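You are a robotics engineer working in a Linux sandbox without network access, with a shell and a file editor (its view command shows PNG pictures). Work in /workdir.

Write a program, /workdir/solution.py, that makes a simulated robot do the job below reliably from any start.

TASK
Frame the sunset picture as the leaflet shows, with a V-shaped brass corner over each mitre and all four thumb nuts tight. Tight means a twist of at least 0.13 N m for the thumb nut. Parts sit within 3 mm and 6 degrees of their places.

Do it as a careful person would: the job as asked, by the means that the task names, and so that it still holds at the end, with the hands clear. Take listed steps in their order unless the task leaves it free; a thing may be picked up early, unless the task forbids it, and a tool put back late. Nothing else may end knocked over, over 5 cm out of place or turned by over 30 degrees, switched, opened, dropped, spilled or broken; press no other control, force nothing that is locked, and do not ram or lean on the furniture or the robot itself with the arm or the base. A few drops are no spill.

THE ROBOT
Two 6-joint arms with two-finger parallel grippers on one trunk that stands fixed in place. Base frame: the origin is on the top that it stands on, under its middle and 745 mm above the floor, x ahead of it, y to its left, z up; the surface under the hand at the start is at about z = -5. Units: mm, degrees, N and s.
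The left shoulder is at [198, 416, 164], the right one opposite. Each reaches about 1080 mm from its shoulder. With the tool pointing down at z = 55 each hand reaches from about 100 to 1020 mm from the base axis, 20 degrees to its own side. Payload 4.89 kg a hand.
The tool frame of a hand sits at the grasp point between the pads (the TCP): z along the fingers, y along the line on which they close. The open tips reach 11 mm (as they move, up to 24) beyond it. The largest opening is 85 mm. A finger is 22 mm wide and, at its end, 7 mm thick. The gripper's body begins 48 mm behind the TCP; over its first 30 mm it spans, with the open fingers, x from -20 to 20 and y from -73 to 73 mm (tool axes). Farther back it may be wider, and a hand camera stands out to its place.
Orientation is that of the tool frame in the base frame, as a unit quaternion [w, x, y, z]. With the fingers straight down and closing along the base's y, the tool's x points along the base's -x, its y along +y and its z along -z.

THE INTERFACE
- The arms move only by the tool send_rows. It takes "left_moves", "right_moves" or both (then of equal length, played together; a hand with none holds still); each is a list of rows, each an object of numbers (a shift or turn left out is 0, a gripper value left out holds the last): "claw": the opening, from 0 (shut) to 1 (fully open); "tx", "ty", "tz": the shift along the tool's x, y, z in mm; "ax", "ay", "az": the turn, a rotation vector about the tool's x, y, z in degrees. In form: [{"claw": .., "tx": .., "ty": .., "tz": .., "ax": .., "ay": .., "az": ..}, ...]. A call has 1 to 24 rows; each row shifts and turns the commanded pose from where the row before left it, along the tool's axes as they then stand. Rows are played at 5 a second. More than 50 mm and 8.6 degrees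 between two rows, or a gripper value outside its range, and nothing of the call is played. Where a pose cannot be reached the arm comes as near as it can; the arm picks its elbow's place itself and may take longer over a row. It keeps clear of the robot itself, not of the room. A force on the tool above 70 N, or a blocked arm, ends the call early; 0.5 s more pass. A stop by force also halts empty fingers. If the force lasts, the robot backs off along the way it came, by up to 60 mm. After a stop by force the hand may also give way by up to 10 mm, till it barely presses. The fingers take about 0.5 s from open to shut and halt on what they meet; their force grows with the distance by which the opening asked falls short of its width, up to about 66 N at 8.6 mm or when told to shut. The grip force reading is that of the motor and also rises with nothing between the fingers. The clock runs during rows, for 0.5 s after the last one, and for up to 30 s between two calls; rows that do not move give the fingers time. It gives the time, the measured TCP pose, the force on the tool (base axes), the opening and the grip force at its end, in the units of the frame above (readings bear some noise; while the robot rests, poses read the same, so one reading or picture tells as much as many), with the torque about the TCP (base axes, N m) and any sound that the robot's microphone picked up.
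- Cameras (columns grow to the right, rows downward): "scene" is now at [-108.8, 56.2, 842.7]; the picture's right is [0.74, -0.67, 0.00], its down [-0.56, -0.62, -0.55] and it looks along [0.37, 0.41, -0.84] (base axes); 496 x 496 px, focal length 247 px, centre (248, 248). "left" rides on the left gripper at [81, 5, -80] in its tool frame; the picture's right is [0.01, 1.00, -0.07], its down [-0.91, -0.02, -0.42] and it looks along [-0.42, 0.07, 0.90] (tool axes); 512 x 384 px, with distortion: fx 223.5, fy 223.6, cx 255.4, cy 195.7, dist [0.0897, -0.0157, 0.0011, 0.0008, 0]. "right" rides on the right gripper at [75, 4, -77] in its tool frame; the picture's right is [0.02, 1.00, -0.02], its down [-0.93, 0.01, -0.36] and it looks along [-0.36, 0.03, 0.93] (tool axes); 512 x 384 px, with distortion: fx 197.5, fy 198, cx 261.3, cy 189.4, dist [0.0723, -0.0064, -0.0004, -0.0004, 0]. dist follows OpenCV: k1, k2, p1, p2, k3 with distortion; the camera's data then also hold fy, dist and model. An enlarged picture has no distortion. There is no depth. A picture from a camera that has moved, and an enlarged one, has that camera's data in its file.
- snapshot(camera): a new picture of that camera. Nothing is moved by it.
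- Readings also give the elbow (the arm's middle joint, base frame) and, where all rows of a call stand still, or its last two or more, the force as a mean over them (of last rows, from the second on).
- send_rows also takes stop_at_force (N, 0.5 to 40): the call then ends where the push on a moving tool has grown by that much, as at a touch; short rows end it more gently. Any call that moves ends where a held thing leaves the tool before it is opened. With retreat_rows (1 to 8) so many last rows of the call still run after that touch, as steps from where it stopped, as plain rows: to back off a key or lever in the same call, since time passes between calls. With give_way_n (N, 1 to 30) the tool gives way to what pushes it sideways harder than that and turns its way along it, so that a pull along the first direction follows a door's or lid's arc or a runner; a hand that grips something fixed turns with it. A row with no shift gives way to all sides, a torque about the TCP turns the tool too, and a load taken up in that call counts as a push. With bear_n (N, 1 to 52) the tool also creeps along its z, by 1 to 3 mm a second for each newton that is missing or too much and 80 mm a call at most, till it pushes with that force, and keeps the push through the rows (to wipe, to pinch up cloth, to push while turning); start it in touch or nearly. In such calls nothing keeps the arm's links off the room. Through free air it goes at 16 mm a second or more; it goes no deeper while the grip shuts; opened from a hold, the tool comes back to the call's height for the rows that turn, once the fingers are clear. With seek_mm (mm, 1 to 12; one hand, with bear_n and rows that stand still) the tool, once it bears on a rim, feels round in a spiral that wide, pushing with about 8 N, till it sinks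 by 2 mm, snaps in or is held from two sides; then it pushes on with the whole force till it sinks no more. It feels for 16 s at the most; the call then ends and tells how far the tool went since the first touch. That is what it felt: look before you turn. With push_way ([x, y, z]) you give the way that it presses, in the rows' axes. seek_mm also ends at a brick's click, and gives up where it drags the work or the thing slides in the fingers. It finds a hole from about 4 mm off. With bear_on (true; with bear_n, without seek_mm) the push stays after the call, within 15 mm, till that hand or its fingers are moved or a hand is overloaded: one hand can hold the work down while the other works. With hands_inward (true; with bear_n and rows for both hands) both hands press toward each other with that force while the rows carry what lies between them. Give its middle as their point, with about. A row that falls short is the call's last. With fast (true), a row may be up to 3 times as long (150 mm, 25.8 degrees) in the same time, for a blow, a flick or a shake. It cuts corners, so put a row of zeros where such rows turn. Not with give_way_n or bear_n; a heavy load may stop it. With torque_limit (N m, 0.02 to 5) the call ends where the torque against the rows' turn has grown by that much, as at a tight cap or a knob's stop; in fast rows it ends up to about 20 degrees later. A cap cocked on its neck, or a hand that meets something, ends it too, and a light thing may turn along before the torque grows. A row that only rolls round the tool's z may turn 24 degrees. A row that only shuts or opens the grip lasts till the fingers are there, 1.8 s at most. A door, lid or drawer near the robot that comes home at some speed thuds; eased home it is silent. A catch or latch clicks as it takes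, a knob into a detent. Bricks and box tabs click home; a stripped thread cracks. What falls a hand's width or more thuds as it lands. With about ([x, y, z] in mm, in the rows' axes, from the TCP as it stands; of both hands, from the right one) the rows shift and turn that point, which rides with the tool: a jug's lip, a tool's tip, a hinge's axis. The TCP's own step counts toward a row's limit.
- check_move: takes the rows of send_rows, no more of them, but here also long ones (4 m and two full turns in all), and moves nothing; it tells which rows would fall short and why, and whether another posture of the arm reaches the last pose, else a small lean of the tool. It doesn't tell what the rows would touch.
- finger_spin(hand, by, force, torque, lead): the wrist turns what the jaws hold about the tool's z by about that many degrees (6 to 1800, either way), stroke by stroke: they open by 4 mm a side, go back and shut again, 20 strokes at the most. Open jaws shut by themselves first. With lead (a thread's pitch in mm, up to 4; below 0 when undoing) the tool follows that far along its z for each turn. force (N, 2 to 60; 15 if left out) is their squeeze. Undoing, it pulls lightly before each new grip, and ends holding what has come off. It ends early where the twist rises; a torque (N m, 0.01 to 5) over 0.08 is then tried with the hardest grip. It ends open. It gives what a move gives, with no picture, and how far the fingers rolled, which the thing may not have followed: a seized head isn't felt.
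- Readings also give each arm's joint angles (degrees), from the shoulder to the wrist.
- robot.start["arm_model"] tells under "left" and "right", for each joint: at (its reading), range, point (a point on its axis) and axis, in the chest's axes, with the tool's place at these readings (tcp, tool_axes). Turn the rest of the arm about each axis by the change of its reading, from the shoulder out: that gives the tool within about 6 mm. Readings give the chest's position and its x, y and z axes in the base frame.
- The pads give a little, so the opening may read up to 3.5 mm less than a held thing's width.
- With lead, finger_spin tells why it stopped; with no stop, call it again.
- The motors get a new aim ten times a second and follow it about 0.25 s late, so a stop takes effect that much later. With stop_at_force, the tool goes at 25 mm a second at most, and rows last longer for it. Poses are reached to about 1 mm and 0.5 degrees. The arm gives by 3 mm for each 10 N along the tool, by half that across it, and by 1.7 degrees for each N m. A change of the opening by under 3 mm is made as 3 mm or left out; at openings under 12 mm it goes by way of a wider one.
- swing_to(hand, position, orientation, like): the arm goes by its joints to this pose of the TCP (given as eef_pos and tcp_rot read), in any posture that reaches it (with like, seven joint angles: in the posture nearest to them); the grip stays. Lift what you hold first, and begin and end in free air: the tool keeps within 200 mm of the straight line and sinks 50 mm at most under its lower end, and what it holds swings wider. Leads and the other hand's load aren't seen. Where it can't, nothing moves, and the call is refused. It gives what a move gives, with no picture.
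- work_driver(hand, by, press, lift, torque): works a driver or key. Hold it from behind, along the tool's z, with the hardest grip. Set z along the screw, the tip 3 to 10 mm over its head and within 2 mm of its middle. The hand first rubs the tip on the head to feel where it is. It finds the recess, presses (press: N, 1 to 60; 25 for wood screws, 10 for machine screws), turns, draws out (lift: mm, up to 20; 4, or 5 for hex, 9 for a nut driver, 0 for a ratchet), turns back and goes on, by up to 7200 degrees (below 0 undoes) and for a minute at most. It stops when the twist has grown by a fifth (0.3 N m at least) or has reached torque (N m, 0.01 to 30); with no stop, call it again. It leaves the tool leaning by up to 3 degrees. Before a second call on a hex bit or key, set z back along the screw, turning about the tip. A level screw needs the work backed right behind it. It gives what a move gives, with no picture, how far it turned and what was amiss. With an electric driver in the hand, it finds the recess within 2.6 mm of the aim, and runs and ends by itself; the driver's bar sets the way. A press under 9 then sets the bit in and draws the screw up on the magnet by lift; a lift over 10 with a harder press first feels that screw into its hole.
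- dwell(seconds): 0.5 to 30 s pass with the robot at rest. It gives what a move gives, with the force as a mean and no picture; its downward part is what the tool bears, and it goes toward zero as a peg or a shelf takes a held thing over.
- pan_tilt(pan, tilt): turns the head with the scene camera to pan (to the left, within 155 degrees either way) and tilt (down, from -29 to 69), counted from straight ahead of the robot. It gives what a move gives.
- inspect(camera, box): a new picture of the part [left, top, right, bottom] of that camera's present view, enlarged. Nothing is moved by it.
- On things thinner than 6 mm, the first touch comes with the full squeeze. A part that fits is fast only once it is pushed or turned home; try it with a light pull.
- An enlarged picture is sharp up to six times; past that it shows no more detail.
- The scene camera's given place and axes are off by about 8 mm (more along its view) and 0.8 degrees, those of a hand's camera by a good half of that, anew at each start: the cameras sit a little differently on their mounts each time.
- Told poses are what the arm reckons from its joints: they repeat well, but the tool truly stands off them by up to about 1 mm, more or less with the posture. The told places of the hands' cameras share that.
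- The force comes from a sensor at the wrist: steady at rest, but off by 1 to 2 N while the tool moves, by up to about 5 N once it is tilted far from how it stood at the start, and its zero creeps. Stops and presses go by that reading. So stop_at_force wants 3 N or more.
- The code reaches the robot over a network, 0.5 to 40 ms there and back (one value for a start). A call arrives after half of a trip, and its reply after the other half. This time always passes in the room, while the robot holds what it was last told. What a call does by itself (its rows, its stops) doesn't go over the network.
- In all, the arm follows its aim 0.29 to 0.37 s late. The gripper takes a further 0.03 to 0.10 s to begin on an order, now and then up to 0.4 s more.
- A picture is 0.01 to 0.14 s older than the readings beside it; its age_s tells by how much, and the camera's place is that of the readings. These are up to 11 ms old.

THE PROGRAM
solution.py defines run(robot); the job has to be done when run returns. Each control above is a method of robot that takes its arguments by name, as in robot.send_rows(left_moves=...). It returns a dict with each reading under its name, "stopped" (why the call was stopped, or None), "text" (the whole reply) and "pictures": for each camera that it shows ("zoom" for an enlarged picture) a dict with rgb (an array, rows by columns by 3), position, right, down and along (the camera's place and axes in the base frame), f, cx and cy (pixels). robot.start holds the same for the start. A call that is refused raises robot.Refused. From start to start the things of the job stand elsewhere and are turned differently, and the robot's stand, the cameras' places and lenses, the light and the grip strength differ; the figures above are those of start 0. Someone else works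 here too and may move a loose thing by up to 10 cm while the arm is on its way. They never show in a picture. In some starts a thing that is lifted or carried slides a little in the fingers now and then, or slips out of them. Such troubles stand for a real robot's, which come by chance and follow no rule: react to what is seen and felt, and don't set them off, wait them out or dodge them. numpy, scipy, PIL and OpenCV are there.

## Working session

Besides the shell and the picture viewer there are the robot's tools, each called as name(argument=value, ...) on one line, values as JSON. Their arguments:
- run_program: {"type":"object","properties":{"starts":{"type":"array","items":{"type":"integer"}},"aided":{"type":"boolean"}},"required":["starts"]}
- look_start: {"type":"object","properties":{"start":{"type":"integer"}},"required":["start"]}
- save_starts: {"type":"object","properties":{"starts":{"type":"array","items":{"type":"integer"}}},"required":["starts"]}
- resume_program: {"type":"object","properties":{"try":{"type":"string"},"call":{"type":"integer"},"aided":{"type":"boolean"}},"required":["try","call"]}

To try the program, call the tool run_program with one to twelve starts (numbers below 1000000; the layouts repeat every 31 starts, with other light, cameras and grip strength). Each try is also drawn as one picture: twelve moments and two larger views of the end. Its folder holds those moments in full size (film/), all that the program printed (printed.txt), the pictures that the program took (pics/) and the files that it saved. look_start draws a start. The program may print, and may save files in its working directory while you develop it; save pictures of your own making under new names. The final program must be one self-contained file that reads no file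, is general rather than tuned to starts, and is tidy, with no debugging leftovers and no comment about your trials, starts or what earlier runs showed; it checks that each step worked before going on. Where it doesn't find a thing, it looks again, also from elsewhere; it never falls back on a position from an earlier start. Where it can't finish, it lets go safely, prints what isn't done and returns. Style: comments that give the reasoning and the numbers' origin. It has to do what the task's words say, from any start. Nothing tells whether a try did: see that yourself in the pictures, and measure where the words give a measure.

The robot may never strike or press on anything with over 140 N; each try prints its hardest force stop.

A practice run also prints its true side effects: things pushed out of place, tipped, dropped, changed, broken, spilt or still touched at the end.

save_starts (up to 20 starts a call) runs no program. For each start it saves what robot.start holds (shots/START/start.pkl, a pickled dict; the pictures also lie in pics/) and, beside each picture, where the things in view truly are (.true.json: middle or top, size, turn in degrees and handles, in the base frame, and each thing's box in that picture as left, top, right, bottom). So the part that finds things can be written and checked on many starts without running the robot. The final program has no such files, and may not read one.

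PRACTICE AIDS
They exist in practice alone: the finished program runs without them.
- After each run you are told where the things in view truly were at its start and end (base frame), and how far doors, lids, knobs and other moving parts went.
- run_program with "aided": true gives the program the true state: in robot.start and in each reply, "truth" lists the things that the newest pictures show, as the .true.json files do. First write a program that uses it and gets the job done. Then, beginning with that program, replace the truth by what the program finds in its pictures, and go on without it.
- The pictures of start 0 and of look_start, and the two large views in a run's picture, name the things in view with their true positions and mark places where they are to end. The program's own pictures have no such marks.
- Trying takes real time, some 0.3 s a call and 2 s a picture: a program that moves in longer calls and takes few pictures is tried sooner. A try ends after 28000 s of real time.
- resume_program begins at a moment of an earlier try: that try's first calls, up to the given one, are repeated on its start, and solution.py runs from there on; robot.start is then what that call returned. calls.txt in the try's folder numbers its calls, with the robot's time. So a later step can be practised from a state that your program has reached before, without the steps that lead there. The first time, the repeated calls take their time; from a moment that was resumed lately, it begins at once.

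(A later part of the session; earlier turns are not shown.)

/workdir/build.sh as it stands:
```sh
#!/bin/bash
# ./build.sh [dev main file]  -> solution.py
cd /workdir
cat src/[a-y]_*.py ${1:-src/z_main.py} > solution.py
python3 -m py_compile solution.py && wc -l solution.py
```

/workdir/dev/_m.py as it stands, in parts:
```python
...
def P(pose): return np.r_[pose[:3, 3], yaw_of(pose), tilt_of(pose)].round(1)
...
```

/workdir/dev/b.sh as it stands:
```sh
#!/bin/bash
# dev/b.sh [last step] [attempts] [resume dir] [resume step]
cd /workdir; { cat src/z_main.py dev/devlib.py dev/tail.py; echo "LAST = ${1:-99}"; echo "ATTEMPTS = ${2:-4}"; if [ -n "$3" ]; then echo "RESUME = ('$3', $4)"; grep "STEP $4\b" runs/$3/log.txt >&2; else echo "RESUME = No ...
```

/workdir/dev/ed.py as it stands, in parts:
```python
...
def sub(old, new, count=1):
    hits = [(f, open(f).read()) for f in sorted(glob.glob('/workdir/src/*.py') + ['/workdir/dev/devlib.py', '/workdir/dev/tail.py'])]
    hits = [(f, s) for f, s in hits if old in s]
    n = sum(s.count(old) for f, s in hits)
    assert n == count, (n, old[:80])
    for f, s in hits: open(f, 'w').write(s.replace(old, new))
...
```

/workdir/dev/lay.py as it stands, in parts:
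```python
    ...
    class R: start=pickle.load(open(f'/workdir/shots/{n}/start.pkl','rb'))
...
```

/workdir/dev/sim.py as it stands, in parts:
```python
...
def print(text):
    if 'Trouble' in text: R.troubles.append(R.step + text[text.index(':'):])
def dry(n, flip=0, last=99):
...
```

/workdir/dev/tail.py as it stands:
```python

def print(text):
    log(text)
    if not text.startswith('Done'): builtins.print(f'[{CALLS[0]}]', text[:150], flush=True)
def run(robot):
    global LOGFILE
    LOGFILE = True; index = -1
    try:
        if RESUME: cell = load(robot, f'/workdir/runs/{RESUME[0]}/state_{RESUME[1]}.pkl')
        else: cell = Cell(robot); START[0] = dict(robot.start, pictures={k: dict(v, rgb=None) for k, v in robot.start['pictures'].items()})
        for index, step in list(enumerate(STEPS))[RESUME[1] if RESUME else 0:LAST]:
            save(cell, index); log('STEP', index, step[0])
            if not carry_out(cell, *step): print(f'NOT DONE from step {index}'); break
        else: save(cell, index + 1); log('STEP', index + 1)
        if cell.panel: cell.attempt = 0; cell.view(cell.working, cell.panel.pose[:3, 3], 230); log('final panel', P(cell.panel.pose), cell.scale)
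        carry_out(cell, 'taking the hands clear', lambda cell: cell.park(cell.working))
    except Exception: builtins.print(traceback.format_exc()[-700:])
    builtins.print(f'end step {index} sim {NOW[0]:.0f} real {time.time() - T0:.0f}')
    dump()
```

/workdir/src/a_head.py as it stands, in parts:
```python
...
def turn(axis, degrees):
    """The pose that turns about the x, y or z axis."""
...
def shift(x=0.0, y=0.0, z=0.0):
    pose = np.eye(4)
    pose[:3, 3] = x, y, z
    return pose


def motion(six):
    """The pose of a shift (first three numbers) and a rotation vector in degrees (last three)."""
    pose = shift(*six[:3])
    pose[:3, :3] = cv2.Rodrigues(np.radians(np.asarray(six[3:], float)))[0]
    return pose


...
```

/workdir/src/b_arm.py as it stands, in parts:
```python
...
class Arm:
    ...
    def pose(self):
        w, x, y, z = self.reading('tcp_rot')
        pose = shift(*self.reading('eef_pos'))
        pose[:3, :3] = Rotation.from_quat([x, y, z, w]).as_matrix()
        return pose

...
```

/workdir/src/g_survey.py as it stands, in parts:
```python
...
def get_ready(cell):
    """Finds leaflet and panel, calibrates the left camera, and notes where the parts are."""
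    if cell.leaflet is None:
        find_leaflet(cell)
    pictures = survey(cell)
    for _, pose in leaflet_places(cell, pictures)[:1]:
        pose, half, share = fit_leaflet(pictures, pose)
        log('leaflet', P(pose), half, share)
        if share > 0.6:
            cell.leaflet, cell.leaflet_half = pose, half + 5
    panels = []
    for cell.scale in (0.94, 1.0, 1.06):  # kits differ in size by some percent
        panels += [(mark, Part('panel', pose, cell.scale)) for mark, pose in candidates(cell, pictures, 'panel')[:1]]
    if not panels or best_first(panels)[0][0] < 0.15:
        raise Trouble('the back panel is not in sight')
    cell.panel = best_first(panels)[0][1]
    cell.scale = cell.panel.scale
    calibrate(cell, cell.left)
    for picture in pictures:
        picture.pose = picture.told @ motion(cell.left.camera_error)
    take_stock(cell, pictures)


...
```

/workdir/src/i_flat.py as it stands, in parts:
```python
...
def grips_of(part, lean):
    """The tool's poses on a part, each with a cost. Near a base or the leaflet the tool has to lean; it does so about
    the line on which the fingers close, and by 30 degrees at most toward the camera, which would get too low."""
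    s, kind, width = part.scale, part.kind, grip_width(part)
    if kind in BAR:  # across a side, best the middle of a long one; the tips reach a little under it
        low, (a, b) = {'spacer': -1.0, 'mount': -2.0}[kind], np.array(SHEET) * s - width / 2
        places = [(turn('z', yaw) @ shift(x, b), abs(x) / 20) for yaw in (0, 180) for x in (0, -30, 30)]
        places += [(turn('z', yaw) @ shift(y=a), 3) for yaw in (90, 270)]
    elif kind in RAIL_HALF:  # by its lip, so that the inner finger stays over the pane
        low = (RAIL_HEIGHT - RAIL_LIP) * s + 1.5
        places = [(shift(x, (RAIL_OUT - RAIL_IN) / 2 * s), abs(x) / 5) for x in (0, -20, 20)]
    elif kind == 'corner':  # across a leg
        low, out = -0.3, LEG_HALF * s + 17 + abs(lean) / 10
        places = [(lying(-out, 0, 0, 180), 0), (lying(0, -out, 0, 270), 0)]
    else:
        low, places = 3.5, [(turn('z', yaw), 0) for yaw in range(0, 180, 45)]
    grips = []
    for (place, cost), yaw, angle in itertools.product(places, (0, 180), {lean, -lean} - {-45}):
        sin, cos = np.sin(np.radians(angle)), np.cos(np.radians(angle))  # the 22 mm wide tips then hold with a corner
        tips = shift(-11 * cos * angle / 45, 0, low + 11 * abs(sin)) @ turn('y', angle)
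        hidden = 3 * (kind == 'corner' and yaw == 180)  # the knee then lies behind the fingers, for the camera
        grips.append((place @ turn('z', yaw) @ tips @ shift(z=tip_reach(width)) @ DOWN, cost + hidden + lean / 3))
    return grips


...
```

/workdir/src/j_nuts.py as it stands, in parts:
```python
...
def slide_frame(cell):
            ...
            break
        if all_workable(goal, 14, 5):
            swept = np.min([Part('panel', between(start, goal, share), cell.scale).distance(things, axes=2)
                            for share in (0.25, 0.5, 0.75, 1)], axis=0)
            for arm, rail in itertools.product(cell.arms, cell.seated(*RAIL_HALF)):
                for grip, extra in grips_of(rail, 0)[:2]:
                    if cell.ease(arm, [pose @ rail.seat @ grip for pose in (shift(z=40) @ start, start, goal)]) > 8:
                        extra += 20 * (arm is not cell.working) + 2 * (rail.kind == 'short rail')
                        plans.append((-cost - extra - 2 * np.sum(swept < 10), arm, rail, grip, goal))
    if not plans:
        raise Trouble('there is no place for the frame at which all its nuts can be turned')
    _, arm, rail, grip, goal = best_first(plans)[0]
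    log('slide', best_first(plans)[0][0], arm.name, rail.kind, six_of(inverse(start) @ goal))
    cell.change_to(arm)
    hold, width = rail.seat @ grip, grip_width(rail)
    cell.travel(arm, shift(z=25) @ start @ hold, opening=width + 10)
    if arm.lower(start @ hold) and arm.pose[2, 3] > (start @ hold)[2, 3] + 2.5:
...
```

```bash
cd /workdir && cp -r src old/src_ctx6 && cat dev/ed.py && sed -i 's/^    for picture in pictures:\n        picture.pose = picture.told//' src/g_survey.py && python3 - <<'E'
s=open('src/g_survey.py').read()
s=s.replace("""    for picture in pictures:
        picture.pose = picture.told @ motion(cell.left.camera_error)""","""    for picture in pictures[:-1]:  # the last one is the head's
        picture.pose = picture.told @ motion(cell.left.camera_error)""")
open('src/g_survey.py','w').write(s)
E
cat dev/t27.py | head -30; cat > /tmp/a.py <<'E'
import sys; sys.argv=['x']
exec(open('/workdir/dev/sim.py').read())
dry(13)
for l in LOG[-40:]: builtins.print(l[:200])
builtins.print([ (p.kind, p.pose[:3,3].round()) for p in R.world.parts], P(cell.panel.pose), P(R.world.panel.pose))
E
OMP_NUM_THREADS=1 python3 /tmp/a.py | grep -v stroke | cut -c1-220
```

```text
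import glob
def sub(old, new, count=1):
    hits = [(f, open(f).read()) for f in sorted(glob.glob('/workdir/src/*.py') + ['/workdir/dev/devlib.py', '/workdir/dev/tail.py'])]
    hits = [(f, s) for f, s in hits if old in s]
    n = sum(s.count(old) for f, s in hits)
    assert n == count, (n, old[:80])
    for f, s in hits: open(f, 'w').write(s.replace(old, new))
def block(first, until, new):
    """replace from `first` up to (not including) `until`"""
    hits = [(f, open(f).read()) for f in sorted(glob.glob('/workdir/src/*.py'))]
    hits = [(f, s) for f, s in hits if first in s]
    assert len(hits) == 1 and hits[0][1].count(first) == 1, first
    f, s = hits[0]; a = s.index(first); b = s.index(until, a + 1) if until else len(s)
    open(f, 'w').write(s[:a] + new + s[b:])
exec(open('/workdir/dev/sim.py').read())
def why(cell, arm, pose, load=NOTHING, joints=None):
    c = arm.chain
    slack = c.slack; c.slack = lambda j: 1; j = c.solve(pose) if joints is None else c.follow(pose, joints); c.slack = slack
    if j is None: return 'no ik'
    S = c.spheres(j); o = cell.other(arm); T = o.chain.spheres(o.parking); pts = apply(c.forward(j), np.r_[load, [[0, 0, 15]]])
    def gap(a, ar, b, br): return np.min(np.linalg.norm(a[:, None] - b, axis=2) - np.reshape(ar, (-1, 1)) - br)
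    d = dict(slack=3 * c.slack(j), leaf=np.min(cell.leaflet_distance(S) - c.radii), room=cell.room_clearance(arm, j), table=np.min((S[:, 2] - c.radii)[(c.link > 0) & (c.link < 5)]) - cell.table - 55,
             other=gap(S, c.radii, T, o.chain.radii) - 50, self=gap(S[c.link == 5], c.radii[c.link == 5], S[c.link < 2], c.radii[c.link < 2]), load=gap(pts, 0, S[c.link < 3], c.radii[c.link < 3]), lroom=np.min(cell.room_distance(pts)) + 10)
    return j.round().astype(int).tolist(), {k: round(v) for k, v in d.items() if v < 8}
if __name__ == '__main__':
  for n in (6, 10):
    dry(n); arm = cell.left; part = cell.loose('picture')[0]
    builtins.print('panel', P(cell.panel.pose), 'picture', P(part.pose), 'leaflet', P(cell.leaflet), cell.right.parking.round())
    for end, seat in itertools.product((1, -1), seats_of(part.kind, part.scale)[0]):
        grip, place = edge_grip(part, end), cell.panel.pose @ seat
        laying = [tipped(part, place, angle, 3) @ grip for angle in (90, 70, SLANT)]
        laying.append(shift(*(apply(place, [0, SHEET[1] * part.scale, 0]) - apply(laying[-1], [0, 0, 24]))) @ laying[-1])
        laying = [shift(z=45) @ laying[0] @ shift(x=-35), *laying, laying[-1] @ shift(z=-50)]
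        builtins.print(end, [why(cell, arm, p)[1] for p in [shift(z=BITE + 25) @ part.pose @ grip] + laying], why(cell, arm, laying[0])[0], why(cell, arm, laying[-1])[0])
  for n in ():
    dry(n); builtins.print('panel', P(cell.panel.pose), 'leaflet', P(cell.leaflet), [P(p.pose) for p in R.world.loose('corner')], [P(cell.panel.pose @ s[0]) for s in cell.free_seats('corner')], [l for l in LOG if 'plan corner' in l or 'slide' in l][::2])
  if 0: dry(12); builtins.print('panel', P(cell.panel.pose), 'leaflet', P(cell.leaflet), [(t['name'], t['centre'], t.get('size'), t.get('yaw')) for t in R.world.things if t['name'] not in NAMES])
13 71s 514 leaflet=42@15 sheet=163@4 arm=18@8 lllr1rlllrlll ['15', '15'] slide  ['1r', '1r'] ['17: the nut cannot be brought to a seat.', '18: the nut cannot be brought to a seat.', 'FAILED']
[237 413s] plan corner left lean 0 [12.6]
[238 416s] measure corner [0. 0. 0. 0. 0. 0.] 1.0
[239 416s] measure corner [0. 0. 0. 0. 0. 0.] 1.0
[241 417s] grip corner 17.35 17.35
[244 423s] panel [-0.  0.  0.] 1.0
[245 424s] in hand [0. 0. 0. 0. 0. 0.] 1.0
[247 426s] short -1.95 [0. 0. 0.]
[250 431s] panel [-0.  0.  0.] 1.0
[250 431s] seat corner [0. 0. 0.] 1.0
[251 432s] panel [-0.  0.  0.] 1.0
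[251 432s] plan nut left lean 0 [ 12.6 -50.   12.6 -50. ]
[252 433s]    seen nut [476.  495.   -7.7 -54.    0. ] 1
[252 433s]    seen nut [486.  333.   -7.7 174.    0. ] 1
[252 433s]    seen nut [434.  320.   -7.7  54.    0. ] 1
[252 433s] measure nut [-0.  0.  0.  0.  0.  0.] 1.0
[252 433s] plan nut left lean 0 [ 12.6 -50.   12.6 -50. ]
[253 434s] measure nut [-0.  0.  0.  0.  0.  0.] 1.0
[254 434s] measure nut [-0.  0.  0.  0.  0.  0.] 1.0
[256 435s] grip nut 18.64 18.64
[259 440s] panel [-0.  0.  0.] 1.0
[260 441s] in hand [0. 0. 0. 0. 0. 0.] 1.0
[262 442s] short -2.03 [0. 0. 0.]
[274 459s] panel [-0.  0.  0.] 1.0
[276 461s] panel [-0.  0.  0.] 1.0
[276 461s] plan nut left lean 0 [ 12.6 -50. ]
[277 462s]    seen nut [486.  333.   -7.7 174.    0. ] 1
[277 462s]    seen nut [434.  320.   -7.7  54.    0. ] 1
[277 462s] measure nut [0. 0. 0. 0. 0. 0.] 1.0
[277 462s] plan nut left lean 0 [ 12.6 -50. ]
[278 464s] measure nut [0. 0. 0. 0. 0. 0.] 1.0
[279 464s] measure nut [0. 0. 0. 0. 0. 0.] 1.0
[281 465s] grip nut 18.64 18.64
[284 471s] panel [-0.  0.  0.] 1.0
[285 472s] in hand [ 0. -0.  0.  0.  0.  0.] 1.0
[287 473s] short -2.04 [0. 0. 0.]
[300 490s] panel [-0.  0.  0.] 1.0
[302 492s] panel [-0.  0.  0.] 1.0
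[308 512s]    seen nut [434.  320.   -7.7  54.    0. ] 1
[('nut', array([423., 462.,  -8.])), ('nut', array([434., 320.,  -8.]))] [ 342.5  387.4    4.8 -109.     0. ] [292.  380.    4.8 -93.    0. ]
```

```bash
cd /workdir && cat > /tmp/e.py <<'E'
exec(open('/workdir/dev/ed.py').read())
sub("""    else:
        low, places = 3.5, [(turn('z', yaw), 0) for yaw in range(0, 180, 45)]""",
"""    else:  # off the middle of the pads, if it lies against something
        low, places = 3.5, [(turn('z', yaw) @ shift(x), abs(x)) for yaw in range(0, 180, 45) for x in (0, -6, 6)[:3 if crowded else 1]]""") if 0 else None
sub("plans.append((-cost - extra - 2 * np.sum(swept < 10), arm, rail, grip, goal))", "plans.append((-cost - extra - 4 * np.sum(swept < 10), arm, rail, grip, goal))")
E
python3 /tmp/e.py; OMP_NUM_THREADS=1 python3 /tmp/a.py | grep -v stroke | cut -c1-220 | (head -1; tail -1); cat src/f_find.py
```

```text
13 121s 540 leaflet=28@18 sheet=163@4 arm=18@8 lllr1rll1lllllrr ['15', '15'] slide  ['1r', '1r'] 

# ---------------------------------------------------------------------------------------------------------------------
# Finding things. Pictures are laid on a level plane at the height of a thing's top, and its shape is slid over that.

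def best_first(items):
    return sorted(items, key=lambda item: -item[0])


def sample(picture, image, points):
    """An image's values at points (a two-dimensional array of them), and where these are in view."""
    pixels, depth = picture.project(points)
    seen = (pixels >= 0).all(-1) & (pixels <= picture.size - 1).all(-1) & (depth > 20)
    return picture.colours(pixels, image), seen & (picture.colours(pixels, picture.clear) > 0)


def ground_grid(frame, xs, ys):
    """Points of a grid in a frame's x-y plane: rows go along y, columns along x."""
    return apply(frame, np.stack([*np.meshgrid(xs, ys), np.zeros((len(ys), len(xs)))], -1))


class Map:
    """Per-picture images merged on a level grid. Near and steep views count most; what no picture shows is zero.

    With `around` (mm) each value is taken against its surroundings and kept within 1, so that faint shapes count too."""

    def __init__(self, pictures, images, frame, half, step, around=None):
        self.frame, self.step = frame, step
        self.xs, self.ys = (np.arange(-h, h + 0.1, step) for h in half)
        self.points = ground_grid(frame, self.xs, self.ys)
        total = weights = np.zeros(self.points.shape[:2])
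        for picture, image in zip(pictures, images):
            values, seen = sample(picture, image, self.points)
            if around:
                mean, share = (cv2.GaussianBlur(np.float32(a), (0, 0), around / step) for a in (values * seen, seen))
                values = np.clip(values - mean / np.maximum(share, 1e-3), -1, 1)
            ray = picture.place - self.points
            weight = seen * (1000 * ray[..., 2] / np.sum(ray * ray, -1)) ** 4
            total, weights = total + weight * values, weights + weight
        self.seen = weights > 0
        self.values = np.float32(total / np.maximum(weights, 1e-12))

    def at(self, points):
        cells = np.float32((apply(inverse(self.frame), points)[None, :, :2] - [self.xs[0], self.ys[0]]) / self.step)
        return cv2.remap(self.values, cells[..., 0], cells[..., 1], cv2.INTER_LINEAR)[0]

    def slide(self, plus, minus, yaws, least):
        """(score, pose) of the best places for a pattern: the mean under its `plus` less that under its `minus` points."""
        size = int(np.linalg.norm(np.r_[plus, minus][:, :2], axis=1).max() / self.step) + 2
        best, turns = np.full(self.values.shape, -np.inf, np.float32), np.zeros(self.values.shape)
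        for yaw in yaws:
            kernel = np.zeros((2 * size + 1,) * 2, np.float32)
            for points, sign in ((plus, 1), (minus, -1)):
                columns, rows = (np.round(apply(turn('z', yaw), points)[:, :2] / self.step).astype(int) + size).T
                np.add.at(kernel, (rows, columns), sign / len(points))
            scores = cv2.filter2D(self.values, -1, kernel, borderType=cv2.BORDER_CONSTANT)
            turns[scores > best] = yaw
            best = np.maximum(best, scores)
        rows, columns = np.nonzero((best == maximum_filter(best, 1 + 2 * int(8 / self.step))) & (best > least))
        return best_first((float(best[row, column]), self.frame @ lying(self.xs[column], self.ys[row], 0, turns[row, column]))
                          for row, column in zip(rows, columns))


def best_supported(pictures, outline, poses):
    """(support, pose) for the one of these poses at which the pictures' edges run best along an outline; 1 is perfect.

    The edges are grouped by the way they face, and the weakest group counts extra: a rail's short ends then tell as much
    as its long sides do, and the end of a bar does not pass for a nut."""
    points = np.array([apply(pose, outline.points) for pose in poses])
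    ahead = np.array([apply(pose, outline.points + outline.along) for pose in poses])
    total = weights = np.zeros(points.shape[:2])
    for picture in pictures:
        grain, seen = sample(picture, picture.grain, points)
        step = picture.project(ahead)[0] - picture.project(points)[0]
        (x, y), weight = np.moveaxis(unit(step), -1, 0), seen * np.sum(step * step, -1)
        total, weights = total + weight * (grain[..., 0] * (y * y - x * x) - 2 * grain[..., 1] * x * y), weights + weight
    support = total / (weights + 0.005)
    facing = [outline.outward @ way > 0.7 for way in np.r_[np.eye(3), -np.eye(3)]]
    groups = [support[:, group].mean(1) for group in facing if group.any()]
    marks = (2 * np.mean(groups, 0) + np.min(groups, 0)) / 3
    return max(marks.max(), 0), poses[marks.argmax()]


def climb(pictures, outline, pose, steps, count):
    """(support, pose) after searching along each of these steps (shifts and turns) in turn, `count` times either way."""
    for step in steps:
        support, pose = best_supported(pictures, outline, [pose @ motion(k * step) for k in range(-count, count + 1)])
    return support, pose


# The leaflet tells where the wall is and which way the kit is laid out.

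def leaflet_places(cell, pictures):
    """(mark, pose) of what may be the leaflet: its foot is a step from mat to white paper, with drawings behind it."""
    lights = [cv2.blur(np.log(picture.rgb.min(2) + 10), (2, 2)) for picture in pictures]  # white is bright in all colours
    along = np.arange(-190, 191, 5.0)
    foot = np.c_[0 * along, along, 0 * along]
    beyond = np.r_[foot[:12] - [0, 100, 0], foot[-12:] + [0, 100, 0]]  # the mat's own edge would go on there
    places = []
    for picture, light in zip(pictures, lights):
        ground = Map([picture], [light], shift(650, 250, cell.table), (450, 900), 5)
        seen = cv2.erode(np.uint8(ground.seen), np.ones((5, 5)))
        ground.values = seen * np.clip((np.roll(ground.values, -1, 1) - np.roll(ground.values, 1, 1)) / 0.2, -1, 1)
        places += ground.slide(foot, np.r_[beyond, foot - [25, 0, 0]], np.arange(-50, 51, 2.0), 0.25)[:12]
    # The bottom row shows the finished frame twice, dark on white, 104 mm to either side of the middle.
    board = ground_grid(np.eye(4), np.arange(-27.5, 85, 5.0), np.arange(-300, 301, 5.0))
    up, aside = board[..., 0], board[..., 1]
    board = np.where(up[..., None] > 0, apply(turn('y', -LEAFLET_SLOPE), board), board)
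    drawn = (np.abs(np.abs(aside) - 104) < 45) & (np.abs(up - 45) < 28)
    pattern = np.where(up < 0, 0.5, 1.0 - drawn)
    marks = []
    for _, pose in places:
        samples = [sample(picture, light, apply(pose, board)) for picture, light in zip(pictures, lights)]
        for slip in range(-18, 19, 2):
            within, expected = np.roll(np.abs(aside) < 195, slip, 0), np.roll(pattern, slip, 0)
            agreement = area = 0
            for values, seen in samples:
                a, b = values[seen & within], expected[seen & within]
                if len(a) > 300 and b.std() > 0.2:
                    agreement += len(a) * np.mean((a - a.mean()) * (b - b.mean())) / (a.std() + 0.05) / b.std()
                    area += len(a)
            marks.append((agreement / max(area, within.sum()), pose @ shift(y=5.0 * slip)))
    return best_first(marks)


def fit_leaflet(pictures, pose):
    """The pose refined by the foot and the two sloping sides, half the width, and the share of the edges that show."""
    sides = polygon([(250, -210), (0, -210), (0, 210), (250, 210)], spacing=5)  # from outside: the print has edges too
    sides = sides[sides.points[:, 0] < 249].moved(turn('y', -LEAFLET_SLOPE))

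    def outline_at(numbers):
        return sides.scaled(numbers[3]).moved(pose @ lying(*numbers[:2], 0, numbers[2]))

    numbers, share = fit_edges(pictures, outline_at, [0, 0, 0, 1], [15, 30, 3, 0.05], (40, 25, 14, 8, 4), tolerance=4)
    return pose @ lying(*numbers[:2], 0, numbers[2]), 210 * numbers[3], share


# The parts are told by their colour against the mat's, because the white balance differs from picture to picture.

# A tone is lightness, warmth (red against blue) and green (against both), as logarithms. For each material: the ranges
# measured on it, widened, and the weights of the three by which it stands out from what it lies on.
TONES = {'board': (((-1.2, 0.5), (0.15, 0.9), (-0.14, 0.14)), (0, 14, 0)),
         'pine': (((-1.2, 0.6), (0.15, 1.5), (-0.14, 0.4)), (0, 14, 0)),
         'walnut': (((-1.3, 0.25), (0.1, 0.7), (-0.14, 0.02)), (0, 20, -20)),
         'brass': (((-1.2, 1.5), (0.5, 2.5), (0.09, 0.8)), (0, 0, 80)),
         'black': (((-1.6, -0.12), (-0.1, 0.2), (-0.08, 0.08)), (-16, 0, 0)),
         'cream': (((0.1, 1.0), (0.1, 0.4), (-0.05, 0.1)), (14, 0, 0))}
GLARE = ((0.4, 2.0), (0.0, 2.5), (0.0, 0.8))  # brass turns white where it mirrors a lamp
MAT = ((-0.5, 0.3), (-0.15, 0.1), (-0.05, 0.05))
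KIT = (-230.0, 60.0, 380.0, 680.0)  # the area that is searched, from the leaflet's foot: its middle and half sizes
# For each kind: its material, half the width of its face, the turns to try, and the height of its origin. Those that are
# easier to tell come first.
LOOKS = {'panel': ('board', 14, np.arange(0, 180, 3.0), PANEL[2]), 'rack': ('pine', 10, np.arange(0, 180, 4.0), 0),
         'mount': ('cream', 12, np.arange(0, 180, 3.0), 11), 'spacer': ('black', 6, np.arange(0, 180, 3.0), 11),
         'long rail': ('walnut', 13, np.arange(0, 360, 4.0), 0), 'short rail': ('walnut', 13, np.arange(0, 360, 4.0), 0),
         'corner': ('brass', 8, np.arange(0, 360, 8.0), 12), 'nut': ('brass', 7, [0], 0)}


def tones_of(cell, picture):
    """Each pixel's tone less the mat's. The mat is the bluest of what lies before the leaflet and is not dark."""
    light = np.log(picture.rgb + 6)
    tones = np.dstack([light.mean(2), light[..., 0] - light[..., 2], light[..., 1] - (light[..., 0] + light[..., 2]) / 2])
    values, seen = sample(picture, tones, ground_grid(cell.leaflet, np.arange(-420, -20, 6.0), np.arange(-450, 600, 6.0)))
    values = values[seen] if seen.sum() > 100 else tones.reshape(-1, 3)
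    values = values[values[:, 0] >= np.percentile(values[:, 0], 70) - 0.6]
    return tones - np.median(values[values[:, 1] <= np.percentile(values[:, 1], 30)], axis=0)


def likeness(tones, ranges):
    """From 1 where a pixel's tone is within the ranges to 0 where it is well outside of them."""
    low, high = np.transpose(ranges)
    return np.float32(np.clip(1 - np.max(np.maximum(low - tones, tones - high) / [0.2, 0.1, 0.04], axis=2), 0, 1))


def brassiness(tones):
    return np.maximum(likeness(tones, TONES['brass'][0]), likeness(tones, GLARE))


def search_area(cell, height, near):
    if near is None:
        frame, half = cell.leaflet @ shift(*KIT[:2]), KIT[2:]
    else:
        frame, half = shift(*near[:2]), (280, 280)  # a part's own size and the 100 mm that someone may move it by
    frame[2, 3] = cell.table + height
    return frame, half


def candidates(cell, pictures, kind, near=None):
    """(mark, pose) of the places whose shape, colour and edges fit this kind of part; the mark goes up to 1."""
    material, width, yaws, under = LOOKS[kind]
    ranges, weights = TONES[material]
    edges = Part(kind, np.eye(4), cell.scale).outline
    outline, edges = edges[edges.wall[:, 2] <= 0], edges[edges.wall[:, 2] < 0]
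    top = edges.points[0, 2]
    frame, half = search_area(cell, under * cell.scale + top, near)
    tones = [tones_of(cell, picture) for picture in pictures]
    marked = [np.float32(tone @ weights) for tone in tones]
    alike = [likeness(tone, ranges) for tone in tones]
    if material == 'brass':
        marked = [mark + 12 * np.maximum(tone[..., 0] - GLARE[0][0], 0) for mark, tone in zip(marked, tones)]
        alike = [brassiness(tone) for tone in tones]
    shapes, colours = Map(pictures, marked, frame, half, 2, around=8), Map(pictures, alike, frame, half, 2)
    inner = np.concatenate([edges.points - depth * edges.outward for depth in (3, 6)])
    outer = np.concatenate([edges.points + out * edges.outward for out in (3, 6)])
    face = edges.points - width * edges.outward
    rough = [(score / 2 * colours.at(apply(pose, face)).mean(), pose @ shift(z=-top))
             for score, pose in shapes.slide(inner, outer, yaws, 0.4)[:300] if cell.leaflet_distance(pose[:3, 3]) > 0]
    steps = np.diag([2, 1, 1, 1.5, 1.5, 0.7])[[4, 3, 5, 1, 0, 2, 4, 3, 1, 0] if kind in BAR else [5, 1, 0]]  # these may tip
    found = []
    for score, pose in best_first(rough)[:40]:
        support, pose = climb(pictures, outline[::2], pose, steps, 4)
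        found.append((score * support * trust(cell, kind, pose), pose))
    return best_first(found)


def trust(cell, kind, pose):
    """Halved each time that a closer look did not bear this place out."""
    return 0.5 ** sum(name == kind and np.linalg.norm(place - pose[:2, 3]) < 20 for name, place in cell.mistaken)


def detect(cell, pictures, kind, near=None):
    """The loose parts of this kind that the pictures show, the likeliest first. Two things cannot lie in one place, so a
    rail counts as long or as short, whichever fits it better."""
    rivals = RAIL_HALF if kind in RAIL_HALF else [kind]
    known = [cell.panel, *cell.loose(*itertools.takewhile(lambda name: name not in rivals, LOOKS))]
    found = []
    for mark, pose, name in best_first((*each, name) for name in rivals for each in candidates(cell, pictures, name, near)):
        part = Part(name, pose, cell.scale)
        face = apply(pose, part.outline.points - 5 * part.outline.outward)
        if mark > 0.06 and all(np.mean(other.distance(face, axes=2) < 2) < 0.2 for other in known + found):
            found.append(part)
            log('   seen', name, P(pose), mark) if len(found) < 6 and name == kind else None
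    return [part for part in found if part.kind == kind]


def picture_candidates(cell, pictures, near=None):
    """(mark, pose) of what may be the upright picture: a block of wood as long as the rack, with a sheet's edges above.

    The sheet hides a different part of the rack in each picture, so these are searched one by one."""
    s = cell.scale
    frame, half = search_area(cell, RACK[2] * s, near)

    def strip(xs, ys):
        return np.array([(side * x, y, 0) for x in xs for y in ys for side in (-1, 1)]) * s

    wood = strip(range(2, 46, 4), (-4, 0, 4))
    bare = np.r_[strip(range(56, 80, 4), (-4, 0, 4)), strip(range(2, 46, 8), (-30,))]
    blocks = []
    for picture in pictures:
        warm = np.float32(np.clip(tones_of(cell, picture)[..., 1] / 0.3 - 0.5, 0, 1))
        blocks += Map([picture], [warm], frame, half, 3).slide(wood, bare, range(0, 360, 5), 0.5)[:50]
    outline = polygon(rectangle(*SHEET), THICKNESS['picture'] / 2, spacing=8).scaled(s)
    outline = outline[outline.points[:, 1] > (25 - SHEET[1]) * s]
    upright = shift(z=(SLOT_FLOOR - RACK[2] + SHEET[1]) * s) @ turn('x', 90)
    slots = [lying(x, y, 0, yaw) @ upright for x in range(-16, 17, 8) for y in range(-10, 65, 4) for yaw in (-3, 0, 3)]
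    found = []
    for score, block in blocks:
        if cell.leaflet_distance(block[:3, 3]) > 20:
            pose = best_supported(pictures, outline, [block @ slot for slot in slots])[1]
            support, pose = climb(pictures, outline, pose, np.diag([5, 0, 0.3, 0, 0.2, 0])[::2], 9)  # it may stand off the middle
            local = inverse(cell.leaflet) @ pose  # the panel's edge, or a bar of the mount's rest, can look much the same
            likely = box_distance(local[:3, 3], *RACK_ZONE) < 0 and abs(local[0, 0]) > 0.9
            found.append((score * support * trust(cell, 'picture', pose) * (1 if likely else 0.5), pose))
    return best_first(found)
```

```bash
cd /workdir && dev/b.sh 99 3
```

```text
2228 solution.py
```

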